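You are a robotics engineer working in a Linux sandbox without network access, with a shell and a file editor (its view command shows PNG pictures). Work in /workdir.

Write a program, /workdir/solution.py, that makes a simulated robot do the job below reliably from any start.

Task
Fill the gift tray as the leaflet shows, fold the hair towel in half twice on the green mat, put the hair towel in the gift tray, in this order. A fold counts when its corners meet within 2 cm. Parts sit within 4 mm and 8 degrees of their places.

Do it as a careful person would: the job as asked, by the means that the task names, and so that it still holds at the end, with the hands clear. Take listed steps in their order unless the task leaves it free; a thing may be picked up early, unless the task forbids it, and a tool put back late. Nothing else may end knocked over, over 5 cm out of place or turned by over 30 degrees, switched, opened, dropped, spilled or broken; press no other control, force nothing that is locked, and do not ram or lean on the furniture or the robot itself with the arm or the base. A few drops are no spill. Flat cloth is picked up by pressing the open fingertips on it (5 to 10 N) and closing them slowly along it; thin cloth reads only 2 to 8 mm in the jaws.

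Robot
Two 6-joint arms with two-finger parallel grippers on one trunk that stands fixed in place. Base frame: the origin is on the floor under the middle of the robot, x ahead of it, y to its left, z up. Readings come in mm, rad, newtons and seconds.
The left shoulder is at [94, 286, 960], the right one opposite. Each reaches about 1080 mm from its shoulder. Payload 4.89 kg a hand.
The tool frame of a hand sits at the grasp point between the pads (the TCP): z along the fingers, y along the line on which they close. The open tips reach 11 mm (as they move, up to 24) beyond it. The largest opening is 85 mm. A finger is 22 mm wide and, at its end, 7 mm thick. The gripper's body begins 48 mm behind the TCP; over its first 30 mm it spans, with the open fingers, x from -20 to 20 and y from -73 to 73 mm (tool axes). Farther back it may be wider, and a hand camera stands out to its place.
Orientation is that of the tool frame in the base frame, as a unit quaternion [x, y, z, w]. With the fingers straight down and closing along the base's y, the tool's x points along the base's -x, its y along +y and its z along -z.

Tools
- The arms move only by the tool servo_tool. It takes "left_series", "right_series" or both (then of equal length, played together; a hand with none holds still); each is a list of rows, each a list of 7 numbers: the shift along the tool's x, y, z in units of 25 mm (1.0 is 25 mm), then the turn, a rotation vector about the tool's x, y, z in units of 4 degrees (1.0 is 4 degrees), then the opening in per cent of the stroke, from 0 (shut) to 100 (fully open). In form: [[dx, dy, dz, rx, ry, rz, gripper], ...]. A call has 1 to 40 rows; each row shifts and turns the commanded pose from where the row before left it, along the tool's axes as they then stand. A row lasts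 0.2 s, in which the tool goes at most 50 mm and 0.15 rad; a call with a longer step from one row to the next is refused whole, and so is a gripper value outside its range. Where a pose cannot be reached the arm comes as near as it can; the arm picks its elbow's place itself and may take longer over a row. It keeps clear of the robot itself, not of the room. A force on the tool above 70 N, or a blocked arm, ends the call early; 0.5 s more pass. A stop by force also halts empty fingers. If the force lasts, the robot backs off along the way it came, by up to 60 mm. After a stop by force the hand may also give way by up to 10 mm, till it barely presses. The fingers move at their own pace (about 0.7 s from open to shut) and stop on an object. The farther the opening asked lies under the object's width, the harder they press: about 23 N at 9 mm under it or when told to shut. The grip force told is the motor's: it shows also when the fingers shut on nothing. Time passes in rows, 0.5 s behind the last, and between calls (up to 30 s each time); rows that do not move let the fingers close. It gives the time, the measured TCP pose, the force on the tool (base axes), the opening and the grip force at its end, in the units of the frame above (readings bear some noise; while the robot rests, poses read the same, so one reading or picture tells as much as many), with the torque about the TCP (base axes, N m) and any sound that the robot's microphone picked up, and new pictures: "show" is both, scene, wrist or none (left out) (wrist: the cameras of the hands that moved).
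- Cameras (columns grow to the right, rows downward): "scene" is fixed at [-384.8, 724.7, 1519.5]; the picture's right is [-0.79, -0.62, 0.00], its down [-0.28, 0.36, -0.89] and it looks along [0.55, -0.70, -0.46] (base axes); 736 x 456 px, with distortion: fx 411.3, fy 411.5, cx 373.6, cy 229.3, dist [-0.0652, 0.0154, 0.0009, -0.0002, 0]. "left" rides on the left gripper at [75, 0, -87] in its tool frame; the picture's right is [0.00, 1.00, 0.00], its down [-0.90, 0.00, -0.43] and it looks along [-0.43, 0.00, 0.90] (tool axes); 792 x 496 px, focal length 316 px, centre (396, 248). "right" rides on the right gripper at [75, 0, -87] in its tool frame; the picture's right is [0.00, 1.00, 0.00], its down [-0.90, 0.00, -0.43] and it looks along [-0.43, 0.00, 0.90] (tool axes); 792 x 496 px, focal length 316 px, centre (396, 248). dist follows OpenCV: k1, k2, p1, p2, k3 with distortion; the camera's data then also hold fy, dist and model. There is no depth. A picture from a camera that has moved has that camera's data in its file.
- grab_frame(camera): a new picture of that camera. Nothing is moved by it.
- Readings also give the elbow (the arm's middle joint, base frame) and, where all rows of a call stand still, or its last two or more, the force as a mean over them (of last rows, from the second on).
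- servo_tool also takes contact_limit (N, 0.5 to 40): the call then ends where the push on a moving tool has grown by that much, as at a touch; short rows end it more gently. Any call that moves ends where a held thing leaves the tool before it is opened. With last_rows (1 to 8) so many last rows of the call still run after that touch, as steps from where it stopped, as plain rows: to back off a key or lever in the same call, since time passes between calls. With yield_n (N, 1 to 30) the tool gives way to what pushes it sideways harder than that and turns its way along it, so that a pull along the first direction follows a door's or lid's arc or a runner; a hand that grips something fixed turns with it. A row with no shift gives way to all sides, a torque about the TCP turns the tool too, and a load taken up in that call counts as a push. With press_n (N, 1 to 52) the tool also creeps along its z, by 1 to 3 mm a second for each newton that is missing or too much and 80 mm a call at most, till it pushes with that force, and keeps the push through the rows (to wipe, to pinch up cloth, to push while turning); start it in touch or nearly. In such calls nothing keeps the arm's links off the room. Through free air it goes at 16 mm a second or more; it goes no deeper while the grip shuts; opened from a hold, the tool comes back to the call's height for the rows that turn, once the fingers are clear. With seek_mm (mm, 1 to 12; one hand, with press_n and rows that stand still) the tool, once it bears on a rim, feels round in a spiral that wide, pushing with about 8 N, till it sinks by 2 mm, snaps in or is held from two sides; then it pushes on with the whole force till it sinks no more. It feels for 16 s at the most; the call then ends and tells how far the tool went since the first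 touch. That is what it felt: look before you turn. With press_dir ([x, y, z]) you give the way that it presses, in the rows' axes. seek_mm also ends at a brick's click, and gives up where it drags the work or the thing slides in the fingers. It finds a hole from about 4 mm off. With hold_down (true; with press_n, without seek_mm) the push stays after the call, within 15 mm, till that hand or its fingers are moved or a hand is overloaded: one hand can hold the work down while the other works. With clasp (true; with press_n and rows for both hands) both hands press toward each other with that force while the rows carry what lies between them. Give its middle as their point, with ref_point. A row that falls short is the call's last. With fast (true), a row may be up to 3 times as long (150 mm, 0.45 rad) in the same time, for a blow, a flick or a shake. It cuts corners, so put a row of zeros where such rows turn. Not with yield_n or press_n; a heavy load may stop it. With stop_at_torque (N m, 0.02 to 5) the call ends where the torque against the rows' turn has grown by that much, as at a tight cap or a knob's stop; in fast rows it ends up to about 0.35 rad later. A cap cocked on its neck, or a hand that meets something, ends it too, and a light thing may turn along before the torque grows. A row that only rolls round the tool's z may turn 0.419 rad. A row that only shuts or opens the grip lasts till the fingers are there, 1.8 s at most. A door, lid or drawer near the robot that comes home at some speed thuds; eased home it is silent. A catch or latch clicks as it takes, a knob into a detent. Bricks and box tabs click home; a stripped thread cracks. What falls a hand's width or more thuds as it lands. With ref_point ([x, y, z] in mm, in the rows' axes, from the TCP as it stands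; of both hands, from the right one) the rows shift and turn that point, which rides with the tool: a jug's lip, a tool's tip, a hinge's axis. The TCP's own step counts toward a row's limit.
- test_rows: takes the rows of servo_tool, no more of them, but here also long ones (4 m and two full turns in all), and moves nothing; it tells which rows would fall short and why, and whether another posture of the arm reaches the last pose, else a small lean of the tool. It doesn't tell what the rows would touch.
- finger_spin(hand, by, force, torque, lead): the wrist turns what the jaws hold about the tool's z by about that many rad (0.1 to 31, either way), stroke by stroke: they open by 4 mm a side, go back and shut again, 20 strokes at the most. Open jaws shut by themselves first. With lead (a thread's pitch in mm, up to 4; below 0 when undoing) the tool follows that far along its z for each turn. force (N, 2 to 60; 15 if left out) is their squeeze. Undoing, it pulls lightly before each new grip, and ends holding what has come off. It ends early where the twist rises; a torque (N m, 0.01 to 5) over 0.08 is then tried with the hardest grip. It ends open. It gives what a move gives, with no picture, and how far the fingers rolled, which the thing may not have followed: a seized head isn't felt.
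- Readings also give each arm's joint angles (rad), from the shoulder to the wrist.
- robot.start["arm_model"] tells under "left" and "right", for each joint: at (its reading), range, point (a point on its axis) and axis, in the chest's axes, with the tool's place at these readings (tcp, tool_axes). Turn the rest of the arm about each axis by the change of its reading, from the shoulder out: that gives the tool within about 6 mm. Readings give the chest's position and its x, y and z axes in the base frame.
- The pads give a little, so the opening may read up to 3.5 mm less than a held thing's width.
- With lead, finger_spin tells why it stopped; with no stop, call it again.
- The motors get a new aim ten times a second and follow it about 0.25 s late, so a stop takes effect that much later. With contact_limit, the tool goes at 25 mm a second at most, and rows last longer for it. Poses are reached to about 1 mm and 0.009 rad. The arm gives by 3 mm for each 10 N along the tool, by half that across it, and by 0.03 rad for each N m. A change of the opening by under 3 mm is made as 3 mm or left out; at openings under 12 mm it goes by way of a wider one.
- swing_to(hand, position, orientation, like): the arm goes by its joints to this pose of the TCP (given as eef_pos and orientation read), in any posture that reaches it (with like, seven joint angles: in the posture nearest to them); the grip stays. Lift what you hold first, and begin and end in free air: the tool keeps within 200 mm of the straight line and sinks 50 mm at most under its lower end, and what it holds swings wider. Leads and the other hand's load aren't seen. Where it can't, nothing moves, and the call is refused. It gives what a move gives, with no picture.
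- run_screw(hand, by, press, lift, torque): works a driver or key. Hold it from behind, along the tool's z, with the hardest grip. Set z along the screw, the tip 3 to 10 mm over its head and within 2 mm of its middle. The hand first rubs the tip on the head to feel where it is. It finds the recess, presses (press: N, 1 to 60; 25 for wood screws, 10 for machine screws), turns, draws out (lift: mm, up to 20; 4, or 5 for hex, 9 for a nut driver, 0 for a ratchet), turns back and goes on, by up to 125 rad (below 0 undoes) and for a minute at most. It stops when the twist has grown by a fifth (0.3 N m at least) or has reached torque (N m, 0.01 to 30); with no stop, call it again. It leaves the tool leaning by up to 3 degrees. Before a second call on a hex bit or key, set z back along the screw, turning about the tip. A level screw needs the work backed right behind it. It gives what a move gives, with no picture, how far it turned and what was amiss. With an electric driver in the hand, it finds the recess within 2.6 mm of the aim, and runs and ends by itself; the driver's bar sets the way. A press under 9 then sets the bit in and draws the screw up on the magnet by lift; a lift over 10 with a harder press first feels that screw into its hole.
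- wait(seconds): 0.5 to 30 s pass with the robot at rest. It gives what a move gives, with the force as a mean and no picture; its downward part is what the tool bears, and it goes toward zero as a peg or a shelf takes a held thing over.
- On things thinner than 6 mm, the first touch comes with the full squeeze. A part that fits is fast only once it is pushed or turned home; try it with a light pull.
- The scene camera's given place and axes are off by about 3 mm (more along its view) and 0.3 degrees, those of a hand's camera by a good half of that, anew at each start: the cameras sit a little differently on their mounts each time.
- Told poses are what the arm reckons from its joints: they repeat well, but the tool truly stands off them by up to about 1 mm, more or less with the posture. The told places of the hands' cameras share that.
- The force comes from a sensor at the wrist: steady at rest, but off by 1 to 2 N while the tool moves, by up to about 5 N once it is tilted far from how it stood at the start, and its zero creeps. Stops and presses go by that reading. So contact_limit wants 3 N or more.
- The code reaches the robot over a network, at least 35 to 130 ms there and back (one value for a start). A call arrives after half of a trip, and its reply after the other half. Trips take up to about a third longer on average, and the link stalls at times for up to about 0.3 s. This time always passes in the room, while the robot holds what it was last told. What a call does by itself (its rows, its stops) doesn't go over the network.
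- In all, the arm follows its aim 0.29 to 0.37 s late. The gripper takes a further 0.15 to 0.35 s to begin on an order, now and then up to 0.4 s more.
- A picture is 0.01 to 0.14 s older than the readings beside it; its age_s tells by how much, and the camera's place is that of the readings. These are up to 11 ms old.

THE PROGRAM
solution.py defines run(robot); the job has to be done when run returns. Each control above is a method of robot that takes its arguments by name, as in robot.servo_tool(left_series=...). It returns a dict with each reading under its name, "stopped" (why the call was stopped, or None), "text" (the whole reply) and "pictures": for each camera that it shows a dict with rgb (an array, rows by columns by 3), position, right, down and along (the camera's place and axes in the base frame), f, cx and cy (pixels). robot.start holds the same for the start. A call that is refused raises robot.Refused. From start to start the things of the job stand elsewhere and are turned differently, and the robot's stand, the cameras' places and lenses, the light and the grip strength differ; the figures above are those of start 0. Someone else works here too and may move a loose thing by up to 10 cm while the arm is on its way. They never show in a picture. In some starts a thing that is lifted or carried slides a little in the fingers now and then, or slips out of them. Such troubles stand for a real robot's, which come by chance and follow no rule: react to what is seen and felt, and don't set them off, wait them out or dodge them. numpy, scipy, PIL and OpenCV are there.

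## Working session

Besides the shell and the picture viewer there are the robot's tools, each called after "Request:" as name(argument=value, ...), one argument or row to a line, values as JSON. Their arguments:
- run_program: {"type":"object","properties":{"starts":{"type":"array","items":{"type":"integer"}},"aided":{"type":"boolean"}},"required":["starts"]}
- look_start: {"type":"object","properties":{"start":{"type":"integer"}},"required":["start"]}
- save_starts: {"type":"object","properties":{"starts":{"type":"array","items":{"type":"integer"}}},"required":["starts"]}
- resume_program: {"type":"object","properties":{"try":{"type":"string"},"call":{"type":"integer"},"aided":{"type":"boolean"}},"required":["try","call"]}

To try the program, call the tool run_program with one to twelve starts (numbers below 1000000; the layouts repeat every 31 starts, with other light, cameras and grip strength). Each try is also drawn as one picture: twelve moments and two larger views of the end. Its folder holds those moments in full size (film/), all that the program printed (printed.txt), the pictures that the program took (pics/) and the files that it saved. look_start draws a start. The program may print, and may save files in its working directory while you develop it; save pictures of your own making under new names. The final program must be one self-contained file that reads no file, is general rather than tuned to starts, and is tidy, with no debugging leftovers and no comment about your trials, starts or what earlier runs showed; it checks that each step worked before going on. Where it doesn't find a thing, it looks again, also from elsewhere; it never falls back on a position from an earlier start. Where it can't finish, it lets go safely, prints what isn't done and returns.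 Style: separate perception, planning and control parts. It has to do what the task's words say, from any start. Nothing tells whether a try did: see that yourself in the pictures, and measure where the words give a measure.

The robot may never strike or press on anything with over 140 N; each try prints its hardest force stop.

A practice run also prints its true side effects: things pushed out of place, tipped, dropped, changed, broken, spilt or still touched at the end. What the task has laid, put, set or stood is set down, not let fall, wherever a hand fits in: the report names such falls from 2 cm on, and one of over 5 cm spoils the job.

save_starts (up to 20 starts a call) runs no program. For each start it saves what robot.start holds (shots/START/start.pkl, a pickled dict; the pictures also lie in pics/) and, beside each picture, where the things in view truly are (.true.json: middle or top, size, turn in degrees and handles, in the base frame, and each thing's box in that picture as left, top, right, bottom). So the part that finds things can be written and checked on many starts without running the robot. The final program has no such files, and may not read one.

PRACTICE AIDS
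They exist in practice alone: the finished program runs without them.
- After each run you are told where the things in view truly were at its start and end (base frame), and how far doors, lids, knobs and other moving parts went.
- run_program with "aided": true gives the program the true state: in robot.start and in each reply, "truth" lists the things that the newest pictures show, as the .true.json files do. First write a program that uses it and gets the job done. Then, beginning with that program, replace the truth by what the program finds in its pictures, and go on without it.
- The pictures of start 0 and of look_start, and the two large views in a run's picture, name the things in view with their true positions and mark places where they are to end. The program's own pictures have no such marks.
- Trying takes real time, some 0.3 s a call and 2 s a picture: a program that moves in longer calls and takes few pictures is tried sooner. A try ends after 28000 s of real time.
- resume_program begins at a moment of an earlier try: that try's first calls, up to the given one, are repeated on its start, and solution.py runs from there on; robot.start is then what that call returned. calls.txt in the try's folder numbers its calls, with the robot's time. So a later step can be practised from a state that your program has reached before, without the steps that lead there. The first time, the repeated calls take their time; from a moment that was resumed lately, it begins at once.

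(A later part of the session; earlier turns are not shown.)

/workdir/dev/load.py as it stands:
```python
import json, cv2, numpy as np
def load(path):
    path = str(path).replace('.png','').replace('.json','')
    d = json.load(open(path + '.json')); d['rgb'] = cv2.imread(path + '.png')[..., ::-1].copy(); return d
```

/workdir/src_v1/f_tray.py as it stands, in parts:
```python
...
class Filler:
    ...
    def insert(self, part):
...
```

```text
truly, at the start (base frame, mm): mini shampoo middle [683.0, 524.0, 782.0], turned 173.0 degrees; mini conditioner middle [700.0, 468.0, 782.0], turned -31.0 degrees; mini shower gel middle [664.0, 380.0, 782.0], turned 32.0 degrees; wrapped soap middle [685.0, 305.0, 760.0], turned 170.0 degrees; hair towel middle [816.0, -5.0, 765.0], its own corners [[794.0, -12.0, 745.0], [906.0, -113.0, 746.0], [900.0, 16.0, 763.0], [745.0, 146.0, 745.0]], 30% lying open; green mat top [825.0, -5.0, 742.0], turned -90.0 degrees; gift tray top [914.0, 385.0, 745.0], turned 180.0 degrees; gift tray middle [880.0, 385.0, 757.0], turned 180.0 degrees
truly, at the end (base frame, mm): mini shampoo middle [783.0, 483.0, 787.0], turned 173.0 degrees; mini conditioner middle [783.0, 424.0, 787.0], turned -31.0 degrees; mini shower gel middle [783.0, 367.0, 787.0], turned 32.0 degrees; wrapped soap middle [783.0, 295.0, 765.0], turned 179.0 degrees; hair towel middle [924.0, 392.0, 757.0], its own corners [[982.0, 293.0, 748.0], [986.0, 287.0, 755.0], [987.0, 285.0, 761.0], [988.0, 302.0, 765.0]], 26% lying open; green mat top [825.0, -5.0, 742.0], turned -90.0 degrees; gift tray top [914.0, 385.0, 745.0], turned 180.0 degrees; red mailer left front ear middle [706.0, -478.0, 741.0], turned to -0.0 degrees (shut 90.0, open 0.0); red mailer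 front wall middle [705.0, -585.0, 741.0], turned to 0.0 degrees (shut 90.0, open 0.0)
truly, parts that move: red mailer left front ear turns from 90 (shut) to 0 (open) degrees: -0 at the start, -0 to -0 on the way, -0 at the end; red mailer front wall turns from 90 (shut) to 0 (open) degrees: 0 at the start, 0 to 0 on the way, 0 at the end; red mailer left inner wall turns from 90 (shut) to 0 (open) degrees: -0 at the start, -0 to -0 on the way, -0 at the end; red mailer left outer wall turns from 90 (shut) to 0 (open) degrees: -0 at the start, -0 to -0 on the way, -0 at the end; red mailer left back ear turns from 90 (shut) to 0 (open) degrees: 0 at the start, 0 to 0 on the way, 0 at the end; red mailer left wall top turns from 90 (shut) to 0 (open) degrees: -0 at the start, -0 to -0 on the way, -0 at the end; red mailer left lid wing turns from 90 (shut) to 0 (open) degrees: 0 at the start, 0 to 0 on the way, 0 at the end; red mailer lid turns from 90 (shut) to 0 (open) degrees: -0 at the start, -0 to -0 on the way, -0 at the end
 sham [0.5, 0.2] cond [-0.1, -0.5] show [0.5, 0.2] soap [0.2, 1.3]t114 a0.30 (17,40) 
  open+1 [(3,31),(1,33)] [6.5, 7.5];  half 189 [4.5, 5.5];t171 a0.58  
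  open-1 [(3,25),(0,34)] [8.8, 7.5];  half 167 [8.0, 4.8];t219 a0.95 (2,19) [275,247,396,407] [[0,-2],[-2,1],[-3,7],[-3,-7]]
  open+1 [(2,29),(1,35)] [7.5, 8.8];  half 167 [6.5, 3.5];t266 a1.00 (6,11) [274,280,418,397] [[-1,-1],[-2,-3],[-6,0],[-1,-2]]
 F1 (-53,-26,0,(1.0,8,8,0),(1.0,8,8,0))  f1 [6.5, 4.5];t313 a0.52 (6,13) [142,137,421,424] [[-8,6],[-3,1],[-2,-9],[-8,-3]]
 e0,8#0 e8,0#1  f2 ['r', 12, 12, 0, 0] [10.5]; w0.0 w0.1 w0.1 w0.1 w0.1 w0.1 w0.2 w0.3 w1.3 pulled 32t374 a0.28 (9,6) [146,144,209,226] S16 [[-12,19],[-6,14],[-7,4],[-9,20]]
 e6,14#2 w4.5#3 tow l0,10,35  spine l [8.8];t411 a0.27 (5,5) [151,132,206,221] S17 [[-17,11],[-13,5],[-12,3],[-11,20]]
 e0,14#4Done.

start 782: the program ran to its end; ended at 834 s after 322 calls; force stops 0; side effects: none; picture: runs/052_start782/film.png
truly, at the start (base frame, mm): mini shampoo middle [641.0, 371.0, 782.0], turned 15.0 degrees; mini conditioner middle [663.0, 248.0, 782.0], turned -16.0 degrees; mini shower gel middle [609.0, 265.0, 782.0], turned 96.0 degrees; wrapped soap middle [654.0, 171.0, 760.0], turned -172.0 degrees; hair towel middle [796.0, -159.0, 763.0], its own corners [[783.0, -176.0, 745.0], [933.0, -222.0, 747.0], [820.0, -27.0, 745.0], [663.0, -72.0, 745.0]], 34% lying open; green mat top [775.0, -105.0, 742.0], turned -90.0 degrees; gift tray top [864.0, 285.0, 745.0], turned 180.0 degrees; gift tray middle [830.0, 285.0, 757.0], turned 180.0 degrees
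truly, at the end (base frame, mm): mini shampoo middle [732.0, 383.0, 787.0], turned 15.0 degrees; mini conditioner middle [731.0, 325.0, 787.0], turned -46.0 degrees; mini shower gel middle [732.0, 266.0, 787.0], turned 97.0 degrees; wrapped soap middle [733.0, 194.0, 765.0], turned -179.0 degrees; hair towel middle [739.0, -120.0, 757.0], its own corners [[867.0, -198.0, 745.0], [762.0, -275.0, 752.0], [783.0, 27.0, 751.0], [763.0, 60.0, 749.0]], 38% lying open; green mat top [775.0, -105.0, 742.0], turned -90.0 degrees; gift tray top [864.0, 285.0, 745.0], turned 180.0 degrees; gift tray middle [830.0, 285.0, 757.0], turned 180.0 degrees; red mailer left inner wall middle [733.0, -511.0, 741.0], turned to -0.0 degrees (shut 90.0, open 0.0); red mailer left wall top middle [733.0, -540.0, 741.0], turned to -0.0 degrees (shut 90.0, open 0.0); red mailer left front ear middle [656.0, -578.0, 741.0], turned to -0.0 degrees (shut 90.0, open 0.0); red mailer left outer wall middle [733.0, -570.0, 741.0], turned to -0.0 degrees (shut 90.0, open 0.0); red mailer left back ear middle [809.0, -578.0, 741.0], turned to 0.0 degrees (shut 90.0, open 0.0)
truly, parts that move: red mailer left front ear turns from 90 (shut) to 0 (open) degrees: -0 at the start, -0 to -0 on the way, -0 at the end; red mailer left inner wall turns from 90 (shut) to 0 (open) degrees: -0 at the start, -0 to -0 on the way, -0 at the end; red mailer left wall top turns from 90 (shut) to 0 (open) degrees: -0 at the start, -0 to -0 on the way, -0 at the end; red mailer left outer wall turns from 90 (shut) to 0 (open) degrees: -0 at the start, -0 to -0 on the way, -0 at the end; red mailer front wall turns from 90 (shut) to 0 (open) degrees: 0 at the start, 0 to 0 on the way, 0 at the end; red mailer left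 back ear turns from 90 (shut) to 0 (open) degrees: 0 at the start, 0 to 0 on the way, 0 at the end; red mailer left lid wing turns from 90 (shut) to 0 (open) degrees: 0 at the start, 0 to 0 on the way, 0 at the end; red mailer back wall turns from 90 (shut) to 0 (open) degrees: -0 at the start, -0 to -0 on the way, -0 at the end
 sham [-0.2, -0.5] cond [-3.2, -0.0] show [-0.5, -0.2] soap [0.0, -1.1]t113 a0.35  
  open-1 [(3,31),(1,33)] [4.8, 6.1]; STOP step:1674>open_out:1772>carry:1736>move:1272 stopped in row 14 (right hand): the held thing left the tool; the comm {'l': ([729, 9, 1060], [2.0, -0.0, 1.0]), 'r': ([754, -224, 1058], [0.0, -0.0, 1.0])}
Trying again: stopped in row 14 (right hand): the held thing left the tool; the commanded pose is now the measured one
t165 a0.46  
  open+1 [(0,76),(3,16)] [6.7, 8.8];  half 192 [6.1, 8.0];t219 a0.53  
  open-1 [(1,30),(2,32)] [4.8, 6.4];  half 167 [4.0, 4.0];t262 a0.98 (2,15) [267,265,403,415] [[1,1],[3,0],[4,0],[2,-1]]
 F1 (5,-26,0,(1.0,8,8,0),(1.0,8,8,0))  f1 [6.7, 5.1];t306 a0.51 (7,15) [138,138,415,424] [[-10,11],[1,4],[-3,0],[-1,-7]]
 e0,0#0 e18,0#1 REJECT  MISS r 1.6 [8.0, 1.6];nip  open+1 [(0,28),(2,24)] [8.0, 8.3];  half 174 [3.2, 7.7];t375 a0.62  
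  open+1 [(0,36),(2,110)] [8.8, 8.3];  half 178 [7.2, 8.0];t428 a0.67  
  open-1 [(1,31),(3,35)] [4.5, 8.8];  half 167 [4.0, 8.0];t468 a0.73  
  open+1 [(0,34),(3,33)] [7.2, 6.4];  half 163 [6.7, 4.5];t517 a1.00 (3,9) [277,265,417,397] [[1,1],[-1,-2],[8,1],[2,0]]
 F1 (3,-26,0,(1.0,8,8,0),(1.0,8,8,0))  f1 [7.2, 5.1];t558 a0.52 (7,12) [142,137,417,426] [[-10,10],[-2,4],[-2,0],[-2,-7]]
 e0,0#2 e17,0#3 REJECTnip  open+1 [(0,26),(2,24)] [7.2, 6.7];  half 174 [3.2, 3.2];t607 a0.99 (5,12) [274,275,417,403] [[2,-1],[1,-3],[2,-6],[2,0]]
 F1 (-4,-3,0,(1.0,8,8,0),(1.0,8,8,0))  f1 [4.0, 4.0];t640 a0.52 (4,13) [141,138,419,423] [[-9,8],[0,2],[0,0],[-2,-7]]
 e0,0#4 e16,0#5  f2 ['r', 0, 0, 0, 0] [8.8]; w0.0 w0.0 w0.0 w0.0 w0.0 w0.0 w0.0 w0.0 w0.1 w0.1 w0.1 pulled 44t708 a0.29 (7,6) [143,144,222,227] S38 [[-2,1],[-15,37],[-6,31],[-3,11]]
 e0,16#6 w4.1#7 tow l0,0,35  spine l [15.2];t745 a0.30 (8,10) [150,136,225,228] S39 [[-9,-5],[-19,33],[-16,25],[-7,8]]
 e18,16#8 REJECT  MISS l 1.6 [1.6];  fetch [8.0];t795 a0.32 (10,35) 
  open-1 [(0,74),(1,89)] [8.3, 11.2];  half 97 [6.4, 8.8];TIME UP

start 783: the program ran to its end; ended at 828 s after 317 calls; force stops 0; side effects: none; picture: runs/052_start783/film.png
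truly, at the start (base frame, mm): mini shampoo middle [627.0, 491.0, 782.0], turned 58.0 degrees; mini conditioner middle [642.0, 435.0, 782.0], turned -89.0 degrees; mini shower gel middle [639.0, 373.0, 782.0], turned 26.0 degrees; wrapped soap middle [631.0, 275.0, 760.0], turned 180.0 degrees; hair towel middle [748.0, -106.0, 763.0], its own corners [[747.0, -111.0, 745.0], [853.0, -209.0, 749.0], [841.0, -1.0, 745.0], [638.0, 42.0, 745.0]], 35% lying open; green mat top [775.0, -5.0, 742.0], turned -90.0 degrees; gift tray top [864.0, 385.0, 745.0], turned 180.0 degrees
truly, at the end (base frame, mm): mini shampoo middle [732.0, 483.0, 787.0], turned 57.0 degrees; mini conditioner middle [733.0, 425.0, 787.0], turned -89.0 degrees; mini shower gel middle [733.0, 366.0, 787.0], turned 26.0 degrees; wrapped soap middle [732.0, 294.0, 765.0], turned 180.0 degrees; hair towel middle [866.0, 392.0, 757.0], its own corners [[929.0, 290.0, 754.0], [929.0, 293.0, 748.0], [931.0, 305.0, 766.0], [929.0, 285.0, 759.0]], 26% lying open; green mat top [775.0, -5.0, 742.0], turned -90.0 degrees; gift tray middle [830.0, 385.0, 757.0], turned 180.0 degrees; red mailer left front ear middle [656.0, -478.0, 741.0], turned to -0.0 degrees (shut 90.0, open 0.0); red mailer front wall middle [655.0, -585.0, 741.0], turned to 0.0 degrees (shut 90.0, open 0.0); gift leaflet middle [1137.0, 171.0, 873.0], turned -88.0 degrees; red mailer left outer wall middle [733.0, -470.0, 741.0], turned to -0.0 degrees (shut 90.0, open 0.0); red mailer left inner wall middle [733.0, -411.0, 741.0], turned to -0.0 degrees (shut 90.0, open 0.0); red mailer middle [733.0, -585.0, 741.0], turned -90.0 degrees; red mailer right front ear middle [656.0, -693.0, 741.0], turned to -0.0 degrees (shut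 90.0, open 0.0)
truly, parts that move: red mailer left front ear turns from 90 (shut) to 0 (open) degrees: -0 at the start, -0 to -0 on the way, -0 at the end; red mailer front wall turns from 90 (shut) to 0 (open) degrees: 0 at the start, 0 to 0 on the way, 0 at the end; red mailer left outer wall turns from 90 (shut) to 0 (open) degrees: -0 at the start, -0 to -0 on the way, -0 at the end; red mailer left wall top turns from 90 (shut) to 0 (open) degrees: -0 at the start, -0 to -0 on the way, -0 at the end; red mailer left inner wall turns from 90 (shut) to 0 (open) degrees: -0 at the start, -0 to -0 on the way, -0 at the end; red mailer left back ear turns from 90 (shut) to 0 (open) degrees: 0 at the start, 0 to 0 on the way, 0 at the end; red mailer left lid wing turns from 90 (shut) to 0 (open) degrees: 0 at the start, 0 to 0 on the way, 0 at the end; red mailer back wall turns from 90 (shut) to 0 (open) degrees: -0 at the start, -0 to -0 on the way, -0 at the end
 sham [0.1, 0.2] cond [0.2, 0.2] show [-0.1, -0.5] soap [0.0, -0.8]t129 a0.36  
  open+1 [(3,32),(1,39)] [6.1, 9.1];  half 194 [4.4, 8.7];t178 a0.51  
  open-1 [(3,32),(0,33)] [8.4, 4.8];  half 161 [7.2, 4.4];t224 a0.97 (4,12) [275,268,394,419] [[1,-4],[0,0],[-1,-2],[3,-2]]
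 F1 (-45,5,0,(1.0,8,8,0),(1.0,8,8,0))  f1 [6.1, 4.4];t266 a0.52 (6,13) [142,137,418,427] [[-8,9],[-2,3],[-7,-1],[-1,-9]]
 e0,0#0 e9,0#1  f2 ['l', 0, 0, 24, 0] [10.8]; w0.0 w0.0 w0.0 w0.5 w1.3 pulled 16t314 a0.27 (11,8) [142,144,207,222] S14 [[-9,12],[-2,5],[-4,2],[-5,16]]
 e0,16#2 w3.6#3 tow l0,0,35  spine l [8.7];t352 a0.27 (12,9) [144,139,208,226] S23 [[-10,14],[-10,1],[-8,11],[-8,24]]
 e0,22#4 REJECT  fetch [9.1];t384 a0.51 (3,18) [120,168,384,361] [[9,2],[-111,109],[-1,-3],[-63,-12]]
  open+1 [(1,30),(2,109)] [4.4, 12.0];  half 179 [4.8, 11.6];t426 a0.60  
  open-1 [(0,31),(3,63)] [6.5, 8.7];  half 174 [4.4, 8.4];t470 a0.74  
  open+1 [(1,35),(2,77)] [4.4, 8.0];  half 188 [4.4, 8.0];t516 a0.64  
  MISS l 0.0 [];  MISS r 0.0 [6.5];nip  open-1 [(1,33),(0,31)] [7.2, 8.0];  half 99 [4.8, 5.1];t593 a0.68 (2,19) [277,269,267,280] S337 [[-283,24],[-131,264],[-117,-10],[-270,291]]
  open-1 [(2,98),(0,33)] [11.6, 6.1];  half 166 [8.4, 4.4];t640 a0.62  
nip  open+1 [(3,33),(0,34)] [7.6, 7.2];  half 172 [4.8, 4.4];t691 a0.99 (3,11) [270,276,414,402] [[1,-1],[4,1],[-4,2],[0,-1]]
 F1 (4,-26,0,(1.0,8,8,0),(1.0,8,8,0))  f1 [6.5, 5.1];t734 a0.52 (7,13) [141,140,418,428] [[-3,11],[-1,0],[-7,-2],[-3,-12]]
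 e0,8#5 e10,0#6  f2 ['r', 12, 12, 0, 0] [11.2]; w0.1 w0.2 w0.1 w0.1 w0.3 w0.9 w1.5 pulled 24t792 a0.27 (6,4) [143,144,206,222] S18 [[-6,21],[-4,10],[-6,3],[-6,18]]
 e6,12#7 w4.9#8 tow l0,0,35  spine l [8.0];TIME UP

start 784: the program ran to its end; ended at 807 s after 324 calls; force stops 0; side effects: none; picture: runs/052_start784/film.png
truly, at the start (base frame, mm): mini shampoo middle [624.0, 458.0, 782.0], turned 112.0 degrees; mini conditioner middle [636.0, 375.0, 782.0], turned 97.0 degrees; mini shower gel middle [652.0, 308.0, 782.0], turned -173.0 degrees; wrapped soap middle [624.0, 241.0, 760.0], turned 2.0 degrees; hair towel middle [753.0, -51.0, 764.0], its own corners [[742.0, -62.0, 745.0], [849.0, -164.0, 747.0], [834.0, 73.0, 745.0], [660.0, 89.0, 745.0]], 33% lying open; green mat top [775.0, -55.0, 742.0], turned -90.0 degrees; gift tray top [864.0, 335.0, 745.0], turned 180.0 degrees; gift tray middle [830.0, 335.0, 757.0], turned 180.0 degrees
truly, at the end (base frame, mm): mini shampoo middle [790.0, 433.0, 787.0], turned 109.0 degrees; mini conditioner middle [787.0, 375.0, 787.0], turned 101.0 degrees; mini shower gel middle [783.0, 318.0, 787.0], turned -173.0 degrees; wrapped soap middle [780.0, 247.0, 765.0], turned -4.0 degrees; hair towel middle [763.0, -197.0, 755.0], its own corners [[817.0, -306.0, 751.0], [821.0, -314.0, 743.0], [821.0, -281.0, 745.0], [785.0, -273.0, 745.0]], 27% lying open; green mat top [775.0, -55.0, 742.0], turned -90.0 degrees; gift tray top [917.0, 328.0, 745.0], turned 176.0 degrees; red mailer left inner wall middle [733.0, -461.0, 741.0], turned to -0.0 degrees (shut 90.0, open 0.0); red mailer left outer wall middle [733.0, -520.0, 741.0], turned to -0.0 degrees (shut 90.0, open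 0.0); red mailer left back ear middle [809.0, -528.0, 741.0], turned to 0.0 degrees (shut 90.0, open 0.0); red mailer middle [733.0, -635.0, 741.0], turned -90.0 degrees; red mailer back wall middle [811.0, -635.0, 741.0], turned to -0.0 degrees (shut 90.0, open 0.0); red mailer lid middle [887.0, -635.0, 741.0], turned to -0.0 degrees (shut 90.0, open 0.0)
truly, parts that move: red mailer left front ear turns from 90 (shut) to 0 (open) degrees: -0 at the start, -0 to -0 on the way, -0 at the end; red mailer front wall turns from 90 (shut) to 0 (open) degrees: 0 at the start, 0 to 0 on the way, 0 at the end; red mailer left inner wall turns from 90 (shut) to 0 (open) degrees: -0 at the start, -0 to -0 on the way, -0 at the end; red mailer left wall top turns from 90 (shut) to 0 (open) degrees: -0 at the start, -0 to -0 on the way, -0 at the end; red mailer left outer wall turns from 90 (shut) to 0 (open) degrees: -0 at the start, -0 to -0 on the way, -0 at the end; red mailer left back ear turns from 90 (shut) to 0 (open) degrees: 0 at the start, 0 to 0 on the way, 0 at the end; red mailer left lid wing turns from 90 (shut) to 0 (open) degrees: 0 at the start, 0 to 0 on the way, 0 at the end; red mailer back wall turns from 90 (shut) to 0 (open) degrees: -0 at the start, -0 to -0 on the way, -0 at the end
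 sham [-0.5, -0.5]STUCK conditioner 10.7
STUCK conditioner 15.6
Trying again: the conditioner does not go into its place
 STOCK sham None 0 [-251.0, 30.0] near 1 ([-1, -1, 0], 0)
 cond [-0.5, -0.5] show [-1.1, -0.5] soap [-0.4, 0.9]t202 a0.35  
  open-1 [(3,30),(1,30)] [5.3, 6.8];  half 180 [4.7, 3.1];t251 a0.57  
  open+1 [(2,32),(1,28)] [5.9, 7.1];  half 152 [4.3, 6.5];t295 a0.84 (8,22) [236,280,348,363] [[32,41],[-46,-3],[-3,-1],[1,0]]
  open-1 [(3,32),(0,24)] [4.3, 6.8];  half 139 [4.3, 6.5];t336 a0.90  
  open+1 [(2,38),(1,30)] [5.3, 5.9];  half 170 [4.7, 4.0];t382 a1.00 (12,11) [274,275,416,398] [[3,5],[-1,1],[0,2],[15,-17]]
 F1 (-25,-25,0,(1.0,8,8,0),(1.0,8,8,0))  f1 [4.3, 7.1];t420 a0.53 (6,12) [144,141,419,428] [[-10,15],[-3,4],[-5,-9],[-10,-2]]
 e0,8#0 e10,0#1  f2 ['r', 0, 0, 0, 0] [9.6]; w1.2 pulled 0t457 a0.27 (6,6) [143,145,212,218] S14 [[-12,15],[-3,4],[-5,6],[-9,17]]
 e5,13#2 w3.5#3 tow l0,10,35  spine l [9.6];t494 a0.28 (8,8) [150,139,211,219] S24 [[-17,13],[-12,1],[-9,14],[-11,25]]
 e0,22#4 REJECT  MISS l 2.8 [2.8];  fetch [8.7];t539 a0.28  
  open+1 [(0,109),(3,18)] [13.3, 11.5];  half 87 [12.1, 3.7];t584 a0.32  
  MISS r 0.0 [8.4];nip  open-1 [(0,32),(3,30)] [6.8, 4.3];  half 173 [4.3, 4.3];t643 a0.92 (6,21) [270,220,385,407] [[3,7],[0,4],[-5,11],[23,6]]
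  open+1 [(1,31),(2,31)] [7.1, 8.4];  half 168 [6.5, 6.8];t695 a1.01 (4,9) [275,278,422,404] [[2,5],[0,5],[-4,2],[1,-2]]
 F1 (-22,-26,0,(1.0,8,8,0),(1.0,8,8,0))  f1 [7.1, 5.9];t741 a0.52 (7,16) [138,140,416,422] [[-38,12],[0,5],[-11,1],[-4,-7]]
 e0,0#5 e10,0#6  f2 ['r', 0, 0, 0, 0] [9.6]; w0.0 w0.0 w0.0 w0.0 w0.0 w0.0 w0.1 w0.0 w0.0 w0.0 w0.0 pulled 44TIME UP

start 787: the program ran to its end; ended at 321 s after 158 calls; force stops 0; side effects: none; picture: runs/052_start787/film.png
truly, at the start (base frame, mm): mini shampoo middle [705.0, 499.0, 782.0], turned -69.0 degrees; mini conditioner middle [710.0, 390.0, 782.0], turned -80.0 degrees; mini shower gel middle [679.0, 323.0, 782.0], turned -113.0 degrees; wrapped soap middle [671.0, 247.0, 760.0], turned -171.0 degrees; hair towel middle [844.0, -89.0, 763.0], its own corners [[835.0, -90.0, 745.0], [939.0, -189.0, 748.0], [944.0, -9.0, 745.0], [753.0, 67.0, 745.0]], 32% lying open; green mat top [825.0, -55.0, 742.0], turned -90.0 degrees; gift tray top [914.0, 335.0, 745.0], turned 180.0 degrees
truly, at the end (base frame, mm): mini shampoo middle [781.0, 434.0, 787.0], turned -70.0 degrees; mini conditioner middle [781.0, 375.0, 787.0], turned -80.0 degrees; mini shower gel middle [781.0, 317.0, 787.0], turned -113.0 degrees; wrapped soap middle [782.0, 244.0, 765.0], turned 179.0 degrees; hair towel middle [921.0, 330.0, 757.0], its own corners [[998.0, 248.0, 748.0], [1003.0, 242.0, 754.0], [1001.0, 239.0, 759.0], [999.0, 251.0, 766.0]], 26% lying open; green mat top [825.0, -55.0, 742.0], turned -90.0 degrees; gift tray top [914.0, 335.0, 745.0], turned 180.0 degrees; red mailer left front ear middle [706.0, -528.0, 741.0], turned to -0.0 degrees (shut 90.0, open 0.0); red mailer front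 wall middle [705.0, -635.0, 741.0], turned to 0.0 degrees (shut 90.0, open 0.0)
truly, parts that move: red mailer left front ear turns from 90 (shut) to 0 (open) degrees: -0 at the start, -0 to -0 on the way, -0 at the end; red mailer front wall turns from 90 (shut) to 0 (open) degrees: 0 at the start, 0 to 0 on the way, 0 at the end; red mailer left inner wall turns from 90 (shut) to 0 (open) degrees: -0 at the start, -0 to -0 on the way, -0 at the end; red mailer left outer wall turns from 90 (shut) to 0 (open) degrees: -0 at the start, -0 to -0 on the way, -0 at the end; red mailer left back ear turns from 90 (shut) to 0 (open) degrees: 0 at the start, 0 to 0 on the way, 0 at the end; red mailer left wall top turns from 90 (shut) to 0 (open) degrees: -0 at the start, -0 to -0 on the way, -0 at the end; red mailer left lid wing turns from 90 (shut) to 0 (open) degrees: 0 at the start, 0 to 0 on the way, 0 at the end; red mailer lid turns from 90 (shut) to 0 (open) degrees: -0 at the start, -0 to -0 on the way, -0 at the end
 sham [-0.7, -0.2] cond [-0.9, -0.2] show [-0.2, 0.2] soap [0.2, -0.6]t113 a0.33  
  open+1 [(3,31),(1,40)] [4.3, 6.3];  half 194 [4.3, 5.6];t159 a0.56  
  open-1 [(3,25),(0,33)] [6.9, 4.3];  half 167 [5.3, 4.3];t199 a1.00 (3,11) [275,272,400,421] [[2,-1],[-2,2],[0,-2],[1,-2]]
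 F1 (-67,-28,0,(1.0,8,8,0),(1.0,8,8,0))  f1 [4.3, 4.3];t233 a0.53 (5,15) [143,138,419,427] [[-10,11],[-2,5],[-5,-1],[-3,-8]]
 e0,8#0 e8,0#1  f2 ['r', 0, 0, 0, 0] [9.2]; w3.4 pulled 0t268 a0.27 (11,6) [145,146,208,220] S10 [[-13,10],[-4,6],[-7,3],[-7,11]]
 e0,9#2 w6.8#3 tow l0,10,35  spine l [13.5];t304 a0.27 (10,9) [144,131,198,225] S12 [[-11,17],[-7,10],[-9,7],[-10,20]]
 e0,12#4Done.

start 789: the program ran to its end; ended at 1548 s after 817 calls; force stops 0; side effects: none; picture: runs/052_start789/film.png
truly, at the start (base frame, mm): mini shampoo middle [626.0, 559.0, 782.0], turned 121.0 degrees; mini conditioner middle [663.0, 484.0, 782.0], turned -95.0 degrees; mini shower gel middle [636.0, 400.0, 782.0], turned -89.0 degrees; wrapped soap middle [633.0, 334.0, 760.0], turned 175.0 degrees; hair towel middle [780.0, -56.0, 764.0], its own corners [[768.0, -62.0, 745.0], [902.0, -133.0, 746.0], [844.0, 59.0, 745.0], [637.0, 51.0, 745.0]], 35% lying open; green mat top [775.0, 45.0, 742.0], turned -90.0 degrees; gift tray top [864.0, 435.0, 745.0], turned 180.0 degrees; gift tray middle [830.0, 435.0, 757.0], turned 180.0 degrees
truly, at the end (base frame, mm): mini shampoo middle [905.0, 422.0, 787.0], turned 64.0 degrees; mini conditioner middle [784.0, 483.0, 787.0], turned -95.0 degrees; mini shower gel middle [775.0, 424.0, 787.0], turned -89.0 degrees; wrapped soap middle [766.0, 352.0, 765.0], turned 172.0 degrees; hair towel middle [780.0, -56.0, 764.0], its own corners [[768.0, -62.0, 745.0], [902.0, -133.0, 746.0], [844.0, 59.0, 745.0], [637.0, 51.0, 745.0]], 35% lying open; green mat top [775.0, 45.0, 742.0], turned -90.0 degrees; gift tray top [909.0, 425.0, 745.0], turned 172.0 degrees; red mailer left front ear middle [656.0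, -428.0, 741.0], turned to -0.0 degrees (shut 90.0, open 0.0); red mailer front wall middle [655.0, -535.0, 741.0], turned to 0.0 degrees (shut 90.0, open 0.0); red mailer right front ear middle [656.0, -643.0, 741.0], turned to -0.0 degrees (shut 90.0, open 0.0); red mailer left outer wall middle [733.0, -420.0, 741.0], turned to -0.0 degrees (shut 90.0, open 0.0); red mailer left wall top middle [733.0, -390.0, 741.0], turned to -0.0 degrees (shut 90.0, open 0.0); red mailer middle [733.0, -535.0, 741.0], turned -90.0 degrees; red mailer left inner wall middle [733.0, -361.0, 741.0], turned to -0.0 degrees (shut 90.0, open 0.0)
truly, parts that move: red mailer left front ear turns from 90 (shut) to 0 (open) degrees: -0 at the start, -0 to -0 on the way, -0 at the end; red mailer front wall turns from 90 (shut) to 0 (open) degrees: 0 at the start, 0 to 0 on the way, 0 at the end; red mailer left outer wall turns from 90 (shut) to 0 (open) degrees: -0 at the start, -0 to -0 on the way, -0 at the end; red mailer left wall top turns from 90 (shut) to 0 (open) degrees: -0 at the start, -0 to -0 on the way, -0 at the end; red mailer left inner wall turns from 90 (shut) to 0 (open) degrees: -0 at the start, -0 to -0 on the way, -0 at the end; red mailer right front ear turns from 90 (shut) to 0 (open) degrees: -0 at the start, -0 to -0 on the way, -0 at the end
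 7 ([1, -1, 17], 3)
 [l lean 0>3 free 66] fallen 0.58 180 [31.0, 2.0] near 6 ([1, -1, 19], 3)
 [l lean 0>3 free 68] STOP persist:1433>stand_up:1597>retrieve:1609>move:1272 stopped in row 5 (left hand): the held thing left the tool; the comman {'l': ([910, 425, 879], [-1.0, -0.0, -1.0]), 'r': ([481, -460, 1080], [-0.0, -1.0, 1.0])}
Trying again: stopped in row 5 (left hand): the held thing left the tool; the commanded pose is now the measured one
 fallen 0.59 180 [30.0, 1.0] near 6 ([1, 0, 19], 3)
 [l lean 0>3 free 68] fallen 0.59 180 [30.0, 2.0] near 6 ([0, -1, 17], 3)
 [l lean 0>3 free 65] fallen 0.58 180 [30.0, 0.0] near 6 ([1, -1, 19], 2)
 [l lean 0>2 free 67]Trying again: the shampoo does not stand
 fallen 0.58 180 [31.0, -1.0] near 6 ([1, -1, 18], 2)
 [l lean 0>2 free 69] fallen 0.60 180 [33.0, -1.0] near 6 ([1, -1, 17], 3)
 [l lean 0>3 free 67] fallen 0.60 180 [30.0, 0.0] near 6 ([0, -1, 17], 2)
 [l lean 0>2 free 64]Trying again: the shampoo does not stand
 fallen 0.56 180 [31.0, -0.0] near 6 ([0, -1, 21], 2)
 [l lean 0>2 free 70] fallen 0.59 180 [32.0, 0.0] near 6 ([0, 0, 19], 3)
solution.py:877: RuntimeWarning: invalid value encountered in arccos
  note(f' [{hand[0]} lean {np.degrees(np.arccos(-grip.R[2, 2])):.0f}>{np.degrees(np.arccos(-down.R[2, 2])):.0f} free {elbow_room(room, hand, grip, bottles):.0f}]', end='')
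 [l lean nan>3 free 90] fallen 0.59 180 [30.0, 2.0] near 6 ([1, -1, 17], 3)
 [l lean 0>3 free 66]Trying again: the shampoo does not stand
 fallen 0.58 180 [30.0, 0.0] near 6 ([0, 0, 19], 3)
 [l lean 0>3 free 67] fallen 0.57 180 [30.0, 0.0] near 6 ([1, -1, 20], 1)
 [l lean 0>1 free 69] STOP persist:1433>stand_up:1597>retrieve:1609>move:1272 stopped in row 6 (left hand): the held thing left the tool; the comman {'l': ([909, 424, 868], [-0.0, 0.0, -1.0]), 'r': ([480, -460, 1081], [-0.0, -1.0, 0.0])}
Trying again: stopped in row 6 (left hand): the held thing left the tool; the commanded pose is now the measured one
 fallen 0.59 180 [29.0, -1.0] near 7 ([1, -1, 18], 3)
 [l lean 0>3 free 65] fallen 0.59 180 [30.0, 1.0] near 6 ([1, -1, 18], 3)
 [l lean 0>3 free 66] fallen 0.60 180 [30.0, 1.0] near 6 ([1, -1, 15], 2)
 [l lean 0>2 free 64]Trying again: the shampoo does not stand
 fallen 0.60 180 [29.0, -0.0] near 6 ([1, -1, 17], 2)
 [l lean 0>2 free 67] fallen 0.61 180 [31.0, 0.0] near 7 ([2, -1, 16], 2)
 [l lean 0>2 free 65] fallen 0.58 180 [30.0, 0.0] near 6 ([1, -1, 18], 2)
 [l lean 0>2 free 69]Trying again: the shampoo does not stand
TIME UP

start 792: the program ran to its end; ended at 802 s after 289 calls; force stops 0; side effects: none; picture: runs/052_start792/film.png
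truly, at the start (base frame, mm): mini shampoo middle [328.0, -40.0, 782.0], turned 164.0 degrees; mini conditioner middle [441.0, -79.0, 782.0], turned 117.0 degrees; mini shower gel middle [508.0, -54.0, 782.0], turned 59.0 degrees; wrapped soap middle [574.0, -64.0, 760.0], turned -1.0 degrees; hair towel middle [955.0, 61.0, 763.0], its own corners [[966.0, 45.0, 745.0], [1069.0, 152.0, 746.0], [835.0, 145.0, 745.0], [810.0, -13.0, 745.0]], 34% lying open; green mat top [855.0, 75.0, 742.0], turned 0.0 degrees; gift tray top [465.0, 164.0, 745.0], turned -90.0 degrees; gift leaflet middle [760.0, 409.0, 873.0], turned -4.0 degrees
truly, at the end (base frame, mm): mini shampoo middle [366.0, 31.0, 787.0], turned 164.0 degrees; mini conditioner middle [425.0, 31.0, 787.0], turned 117.0 degrees; mini shower gel middle [482.0, 31.0, 787.0], turned 59.0 degrees; wrapped soap middle [556.0, 32.0, 765.0], turned -90.0 degrees; hair towel middle [800.0, 108.0, 749.0], its own corners [[618.0, 208.0, 745.0], [643.0, 209.0, 758.0], [1003.0, 160.0, 749.0], [981.0, 168.0, 745.0]], 49% lying open; green mat top [855.0, 75.0, 742.0], turned 0.0 degrees; gift tray top [465.0, 164.0, 745.0], turned -90.0 degrees; gift leaflet middle [760.0, 409.0, 873.0], turned -4.0 degrees; gift tray middle [465.0, 130.0, 757.0], turned -90.0 degrees
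truly, parts that move: red mailer left inner wall turns from 90 (shut) to 0 (open) degrees: -0 at the start, -0 to -0 on the way, -0 at the end; red mailer left wall top turns from 90 (shut) to 0 (open) degrees: -0 at the start, -0 to -0 on the way, -0 at the end; red mailer left back ear turns from 90 (shut) to 0 (open) degrees: 0 at the start, 0 to 0 on the way, 0 at the end; red mailer left outer wall turns from 90 (shut) to 0 (open) degrees: -0 at the start, -0 to -0 on the way, -0 at the end; red mailer left lid wing turns from 90 (shut) to 0 (open) degrees: 0 at the start, 0 to 0 on the way, 0 at the end; red mailer left front ear turns from 90 (shut) to 0 (open) degrees: -0 at the start, -0 to -0 on the way, -0 at the end; red mailer back wall turns from 90 (shut) to 0 (open) degrees: -0 at the start, -0 to -0 on the way, -0 at the end; red mailer lid turns from 90 (shut) to 0 (open) degrees: -0 at the start, -0 to -0 on the way, -0 at the end
-1.2, -0.5] show [-0.9, 0.5] soap [-0.4, -1.1]t128 a0.34  
  MISS r 0.0 [4.8];  open+1 [(1,43),(3,31)] [4.8, 4.0]; STOP step:1674>open_out:1771>carry:1736>move:1272 stopped in row 5 (right hand): the held thing left the tool; the comma {'l': ([1032, 128, 853], [0.0, 0.0, 1.0]), 'r': ([837, 3, 850], [-0.0, 0.0, -1.0])}
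Trying again: stopped in row 5 (right hand): the held thing left the tool; the commanded pose is now the measured one
t195 a0.33  
  slide l [ 33. 113.] 0 [];t213 a0.33  
  slide l [4. 2.] 30 [];t245 a0.34  
  MISS l 0.0 [];nip  open+1 [(0,61),(1,48)] [10.4, 3.2];  half 174 [9.2, 3.2];t310 a0.56  
  open+1 [(2,29),(0,27)] [8.5, 4.8];  half 192 [7.5, 4.4];t354 a0.58  
nip  open-1 [(3,31),(0,39)] [4.0, 4.0]; STOP step:1674>open_out:1771>carry:1736>move:1272 stopped in row 5 (right hand): the held thing left the tool; the comma {'l': ([753, 198, 838], [0.0, 0.0, 0.0]), 'r': ([907, -105, 838], [-1.0, -0.0, -1.0])}
Trying again: stopped in row 5 (right hand): the held thing left the tool; the commanded pose is now the measured one
t406 a0.39  
  fetch [6.8];t438 a0.44  
  open-1 [(3,31),(0,14)] [12.0, 6.8];  half 141 [10.0, 4.4];t484 a0.87 (10,40) 
  open+1 [(2,27),(1,20)] [4.0, 8.1];  half 175 [4.0, 7.2];t524 a0.95 (6,22) [232,260,408,398] [[2,-3],[-33,8],[5,-5],[2,1]]
  open-1 [(3,38),(0,33)] [4.4, 4.0];  half 167 [4.0, 3.6];t565 a0.97 (15,14) [260,267,398,411] [[21,26],[1,-6],[2,-2],[1,4]]
 F1 (81,20,89,(0.4,-8,-32,180),(1.0,8,8,0))  f1 [4.0, 3.6];t606 a0.56 (10,21) [139,148,424,407] [[-4,-8],[-17,24],[3,-1],[-43,25]]
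  slide l [-34. -75.] 0 [];t621 a0.53 (21,36) 
 STOP step:1674>open_out:1767>take:1723>pinch:1360 stopped in row 2 (left hand): the held thing left the tool; the comman {'l': ([678, 199, 770], [0.0, 0.0, 3.0]), 'r': ([963, 44, 774], [-0.0, -0.0, -1.0])}
  MISS l 19.2 [19.2];nip  open+1 [(0,31),(2,108)] [4.4, 8.8]; STOP step:1674>open_out:1771>carry:1736>move:1272 stopped in row 5 (right hand): the held thing left the tool; the comma {'l': ([676, 199, 850], [0.0, -0.0, -1.0]), 'r': ([963, 45, 847], [0.0, -0.0, -3.0])}
Trying again: stopped in row 5 (right hand): the held thing left the tool; the commanded pose is now the measured one
t691 a0.32  
  open+1 [(3,27),(0,11)] [3.6, 4.4];  half 175 [2.9, 3.6];t740 a1.00 (3,11) [271,278,407,428] [[0,-10],[-2,4],[2,-12],[2,0]]
 F1 (81,28,84,(0.4,-8,-32,180),(1.0,8,8,0))  f1 [4.8, 6.4];t789 a0.52 (13,10) [138,141,411,438] [[3,24],[-7,2],[-10,-3],[-2,-27]]
  slide l [-27. -70.] 0 [];TIME UP

start 795: the program ran to its end; ended at 456 s after 187 calls; force stops 0; side effects: none; picture: runs/052_start795/film.png
truly, at the start (base frame, mm): mini shampoo middle [406.0, -67.0, 782.0], turned 59.0 degrees; mini conditioner middle [504.0, -161.0, 782.0], turned -127.0 degrees; mini shower gel middle [465.0, -96.0, 782.0], turned -148.0 degrees; wrapped soap middle [433.0, -138.0, 760.0], turned 39.0 degrees; hair towel middle [828.0, -282.0, 761.0], its own corners [[833.0, -297.0, 745.0], [980.0, -240.0, 747.0], [751.0, -161.0, 745.0], [660.0, -291.0, 745.0]], 36% lying open; green mat top [799.0, -269.0, 742.0], turned -45.0 degrees; gift tray top [586.0, 70.0, 745.0], turned -135.0 degrees; gift tray middle [562.0, 46.0, 757.0], turned -135.0 degrees; gift leaflet middle [944.0, 92.0, 873.0], turned -49.0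 degrees
truly, at the end (base frame, mm): mini shampoo middle [425.0, 46.0, 787.0], turned 59.0 degrees; mini conditioner middle [466.0, 5.0, 787.0], turned -127.0 degrees; mini shower gel middle [507.0, -36.0, 787.0], turned -147.0 degrees; wrapped soap middle [557.0, -86.0, 765.0], turned 45.0 degrees; hair towel middle [580.0, 81.0, 756.0], its own corners [[690.0, 58.0, 748.0], [699.0, 53.0, 754.0], [701.0, 53.0, 760.0], [690.0, 66.0, 766.0]], 26% lying open; green mat top [799.0, -269.0, 742.0], turned -45.0 degrees; gift tray top [586.0, 70.0, 745.0], turned -135.0 degrees
truly, parts that move: red mailer left inner wall turns from 90 (shut) to 0 (open) degrees: -0 at the start, -0 to -0 on the way, -0 at the end; red mailer left wall top turns from 90 (shut) to 0 (open) degrees: -0 at the start, -0 to -0 on the way, -0 at the end; red mailer left back ear turns from 90 (shut) to 0 (open) degrees: 0 at the start, 0 to 0 on the way, 0 at the end; red mailer left lid wing turns from 90 (shut) to 0 (open) degrees: 0 at the start, 0 to 0 on the way, 0 at the end; red mailer left outer wall turns from 90 (shut) to 0 (open) degrees: -0 at the start, -0 to -0 on the way, -0 at the end; red mailer left front ear turns from 90 (shut) to 0 (open) degrees: -0 at the start, -0 to -0 on the way, -0 at the end; red mailer lid turns from 90 (shut) to 0 (open) degrees: -0 at the start, -0 to -0 on the way, -0 at the end; red mailer back wall turns from 90 (shut) to 0 (open) degrees: -0 at the start, -0 to -0 on the way, -0 at the end
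 sham [0.9, 0.1] cond [0.9, 0.5] show [0.9, 0.1] soap [0.6, 0.9]t124 a0.37  
  open+1 [(3,30),(1,29)] [6.4, 4.0];  half 193 [4.4, 3.6];t181 a0.56  
  open-1 [(3,38),(0,31)] [9.6, 4.8];  half 169 [7.2, 4.4];t226 a0.84  
  open+1 [(2,32),(1,31)] [8.0, 7.6];  half 172 [7.2, 3.2];t271 a0.96 (6,11) [277,239,416,402] [[-1,1],[-4,3],[-32,-14],[0,2]]
  open-1 [(3,31),(0,29)] [4.8, 6.0];  half 173 [4.8, 4.4];t320 a1.01 (4,11) [268,276,407,420] [[-1,3],[-2,2],[-3,-2],[2,-1]]
 F1 (-7,0,0,(1.0,8,8,0),(1.0,0,0,0))  f1 [4.4, 6.0];t360 a0.53 (5,15) [144,141,421,427] [[-10,10],[-4,6],[-7,-1],[-5,-9]]
 e0,8#0 e9,0#1  f2 ['r', 0, 0, 12, 0] [9.6]; w3.3 pulled 0t395 a0.28 (11,6) [147,147,211,222] S10 [[-14,13],[-8,10],[-7,6],[-10,14]]
 e0,10#2 w5.0#3 tow l0,0,35  spine l [8.8];t438 a0.28 (9,7) [155,136,209,222] S17 [[-16,19],[-13,9],[-12,8],[-10,25]]
 e0,16#4Done.

start 803: the program ran to its end; ended at 653 s after 257 calls; force stops 0; side effects: none; picture: runs/052_start803/film.png
truly, at the start (base frame, mm): mini shampoo middle [688.0, 602.0, 782.0], turned -22.0 degrees; mini conditioner middle [694.0, 545.0, 782.0], turned -84.0 degrees; mini shower gel middle [698.0, 449.0, 782.0], turned -9.0 degrees; wrapped soap middle [680.0, 381.0, 760.0], turned -148.0 degrees; hair towel middle [825.0, -13.0, 765.0], its own corners [[812.0, -43.0, 745.0], [932.0, -116.0, 749.0], [907.0, 42.0, 745.0], [717.0, 118.0, 747.0]], 31% lying open; green mat top [825.0, 95.0, 742.0], turned -90.0 degrees; gift tray top [914.0, 485.0, 745.0], turned 180.0 degrees
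truly, at the end (base frame, mm): mini shampoo middle [782.0, 583.0, 787.0], turned -22.0 degrees; mini conditioner middle [782.0, 524.0, 787.0], turned -84.0 degrees; mini shower gel middle [782.0, 467.0, 787.0], turned -9.0 degrees; wrapped soap middle [782.0, 394.0, 765.0], turned -179.0 degrees; hair towel middle [927.0, 506.0, 757.0], its own corners [[999.0, 423.0, 748.0], [1007.0, 408.0, 752.0], [1006.0, 419.0, 759.0], [999.0, 420.0, 765.0]], 26% lying open; green mat top [825.0, 95.0, 742.0], turned -90.0 degrees; gift tray top [914.0, 485.0, 745.0], turned 180.0 degrees; red mailer front wall middle [705.0, -485.0, 741.0], turned to 0.0 degrees (shut 90.0, open 0.0); red mailer left front ear middle [706.0, -378.0, 741.0], turned to -0.0 degrees (shut 90.0, open 0.0); red mailer right front ear middle [706.0, -593.0, 741.0], turned to -0.0 degrees (shut 90.0, open 0.0)
truly, parts that move: red mailer front wall turns from 90 (shut) to 0 (open) degrees: 0 at the start, 0 to 0 on the way, 0 at the end; red mailer left front ear turns from 90 (shut) to 0 (open) degrees: -0 at the start, -0 to -0 on the way, -0 at the end; red mailer right front ear turns from 90 (shut) to 0 (open) degrees: -0 at the start, -0 to -0 on the way, -0 at the end; red mailer left inner wall turns from 90 (shut) to 0 (open) degrees: -0 at the start, -0 to -0 on the way, -0 at the end; red mailer left wall top turns from 90 (shut) to 0 (open) degrees: -0 at the start, -0 to -0 on the way, -0 at the end; red mailer left back ear turns from 90 (shut) to 0 (open) degrees: 0 at the start, 0 to 0 on the way, 0 at the end; red mailer left lid wing turns from 90 (shut) to 0 (open) degrees: 0 at the start, 0 to 0 on the way, 0 at the end; red mailer left outer wall turns from 90 (shut) to 0 (open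) degrees: -0 at the start, -0 to -0 on the way, -0 at the end
 sham [-0.2, 0.2] cond [0.2, -0.5] show [-0.2, 0.2] soap [0.0, -0.9]t118 a0.32 (24,38) 
  open-1 [(3,30),(1,29)] [7.6, 6.4];  half 191 [5.2, 5.2];t172 a0.56  
  open+1 [(2,31),(1,28)] [4.4, 6.8];  half 167 [4.0, 6.4];t212 a0.90  
  open-1 [(3,34),(0,32)] [4.0, 6.8];  half 166 [4.0, 4.0];t256 a0.99 (5,11) [266,274,397,418] [[-1,-2],[0,0],[-2,-2],[0,0]]
 F1 (-92,-25,0,(1.0,8,8,0),(1.0,8,8,0))  f1 [4.0, 5.2];t294 a0.52 (5,14) [141,139,416,420] [[-10,5],[-3,2],[-5,0],[-5,-5]]
 e0,0#0 e8,0#1  f2 ['l', 0, 0, 12, 0] [8.8]; w0.0 w0.0 w0.9 w1.9 pulled 12t342 a0.27 (9,5) [141,142,210,222] S16 [[-10,17],[-3,14],[-9,1],[-7,16]]
 e0,22#2 REJECT  fetch [6.8];t370 a0.46 (21,23) [77,140,400,408] [[-8,4],[-25,-1],[-7,-1],[-4,-7]]
  open+1 [(2,27),(0,19)] [8.4, 6.4];  half 169 [7.2, 5.2];t416 a0.55  
  open+1 [(2,121),(1,34)] [8.8, 6.4];  half 183 [8.0, 6.4];t462 a0.75  
  open-1 [(3,35),(0,34)] [6.0, 6.4];  half 166 [5.6, 4.0];t511 a0.99 (4,11) [268,270,397,417] [[0,-5],[0,-3],[-1,-2],[-2,0]]
 F1 (-87,-25,0,(1.0,8,8,0),(1.0,8,8,0))  f1 [5.2, 5.2];t557 a0.52 (5,14) [141,138,418,424] [[-12,8],[-2,0],[-8,0],[-4,-8]]
 e0,8#3 e8,0#4  f2 ['l', 0, 0, 12, 0] [8.8]; w2.9 pulled 0t594 a0.27 (12,8) [141,145,205,214] S14 [[-11,4],[1,-3],[-5,0],[-10,4]]
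 e9,8#5 w6.5#6 tow l0,10,35  spine l [8.8];t633 a0.26 (8,6) [146,144,203,208] S17 [[-17,7],[-11,-8],[-11,3],[-18,4]]
 e8,11#7Done.
```

```bash
cd /workdir
head -c 1500 runs/052_start789/printed.txt; echo; sed -n 1,45p runs/052_start789/calls.txt | cut -c1-150
```

```text
STUCK shampoo 19.1
STUCK shampoo 24.1
Trying again: the shampoo does not go into its place
 STOCK sham None STOCK cond None 0 [-267.0, 97.0] near 2 ([-1, -1, 0], 0)
 STOP persist:1434>put_in:1504>set_down:1545>move:1272 stopped in row 5 (left hand): the held thing left the tool; the comman {'l': ([668, 553, 848], [-0.0, -0.0, 0.0]), 'r': ([480, -460, 1080], [-0.0, -1.0, -0.0])}
Trying again: stopped in row 5 (left hand): the held thing left the tool; the commanded pose is now the measured one
 STOCK show None fallen 0.51 90 [-216.0, 88.0] near 21 ([-1, -1, 0], 82)
 [l lean 42>40 free 8] fallen 0.54 180 [35.0, -9.0] near 7 ([1, -1, 18], 11)
 [l lean 6>5 free 100] fallen 0.59 180 [23.0, -1.0] near 5 ([1, 0, 17], 3)
 [l lean 0>3 free 97]Trying again: the shampoo does not stand
 STOCK show None fallen 0.58 180 [31.0, 2.0] near 6 ([0, -1, 20], 2)
 [l lean 0>2 free 101] fallen 0.58 180 [30.0, 1.0] near 6 ([0, -1, 17], 1)
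 [l lean 0>1 free 91] fallen 0.60 180 [32.0, 0.0] near 7 ([1, -1, 18], 2)
 [l lean 0>2 free 97]Trying again: the shampoo does not stand
 STOCK show None fallen 0.59 180 [32.0, -0.0] near 6 ([1, -1, 18], 2)
 [l lean 0>2 free 99] fallen 0.57 180 [32.0, -0.0] near 6 ([0, 0, 19], 1)
 [l lean 0>1 free 100] fallen 0.59 180 [33.0, -0.0] near 6 ([0, -1, 17], 2)
 [l lean 0>2 free 98]Trying again: the shampoo does not stand
 STOCK show None fallen 0.60 180 [32.0, 0.0] near 6 ([0, -1, 16], 2)
 [l lean 0>2 free 97] fallen 0.60 180 [31.0, -0.0] near 6 ([1, -1, 16], 3)
 [l lean 
1 1.9 s servo_tool
2 2.0 s grab_frame
3 2.0 s grab_frame
4 6.8 s servo_tool
5 6.9 s grab_frame
6 12.4 s servo_tool
7 12.5 s grab_frame
8 17.8 s servo_tool
9 17.9 s grab_frame
10 19.3 s servo_tool
11 19.4 s grab_frame
12 20.9 s servo_tool
13 20.9 s grab_frame
14 22.3 s servo_tool
15 22.3 s grab_frame
16 23.3 s servo_tool
17 25.6 s servo_tool
18 28.2 s servo_tool
19 30.7 s servo_tool
20 32.8 s servo_tool
21 33.9 s servo_tool
22 35.2 s servo_tool
23 52.5 s servo_tool
24 54.9 s servo_tool
25 56.8 s servo_tool
26 58.0 s servo_tool
27 59.2 s servo_tool
28 76.5 s servo_tool
29 78.5 s servo_tool
30 79.8 s servo_tool
31 82.9 s servo_tool
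32 83.0 s grab_frame
33 85.7 s servo_tool
34 85.8 s grab_frame
35 85.9 s grab_frame
36 92.0 s servo_tool
37 92.0 s grab_frame
38 99.0 s servo_tool
39 99.0 s grab_frame
40 100.9 s servo_tool
41 100.9 s grab_frame
42 103.3 s servo_tool
43 103.3 s grab_frame
44 105.7 s servo_tool
45 105.7 s grab_frame
```

```bash
cd /workdir; ls runs/052_start789/pics/*.png | sed -n 18,45p | xargs -n1 basename | tr '\n' ' '; rm -f view/a.png; python3 - <<'E'
import sys,glob; sys.path.insert(0,'dev')
from load import load
for f in sorted(glob.glob('runs/052_start789/pics/*[tl].json'))[17:40]:
    d=load(f); print(f.split('/')[-1][:3],[round(x) for x in d['position']],end='; ')
E
```

```text
054_left.png 057_left.png 059_left.png 061_left.png 064_left.png 074_left.png 076_left.png 078_left.png 080_left.png 083_left.png 097_left.png 100_left.png 102_left.png 104_left.png 106_left.png 119_left.png 122_left.png 124_left.png 126_left.png 128_left.png 143_left.png 145_left.png 148_left.png 150_left.png 152_left.png 154_left.png 167_left.png 169_left.png 057 [651, 637, 1020]; 059 [793, 537, 995]; 061 [626, 558, 995]; 064 [617, 483, 952]; 074 [769, 442, 1079]; 076 [748, 445, 1139]; 078 [741, 462, 1020]; 080 [604, 513, 1019]; 083 [717, 605, 1020]; 097 [750, 444, 1139]; 100 [878, 427, 1138]; 102 [797, 339, 1018]; 104 [672, 413, 1019]; 106 [799, 484, 1020]; 119 [749, 445, 1139]; 122 [878, 428, 1139]; 124 [872, 350, 1019]; 126 [747, 422, 1018]; 128 [871, 496, 1018]; 143 [769, 442, 1079]; 145 [747, 445, 1138]; 148 [876, 428, 1140]; 150 [881, 351, 1019]; 
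```

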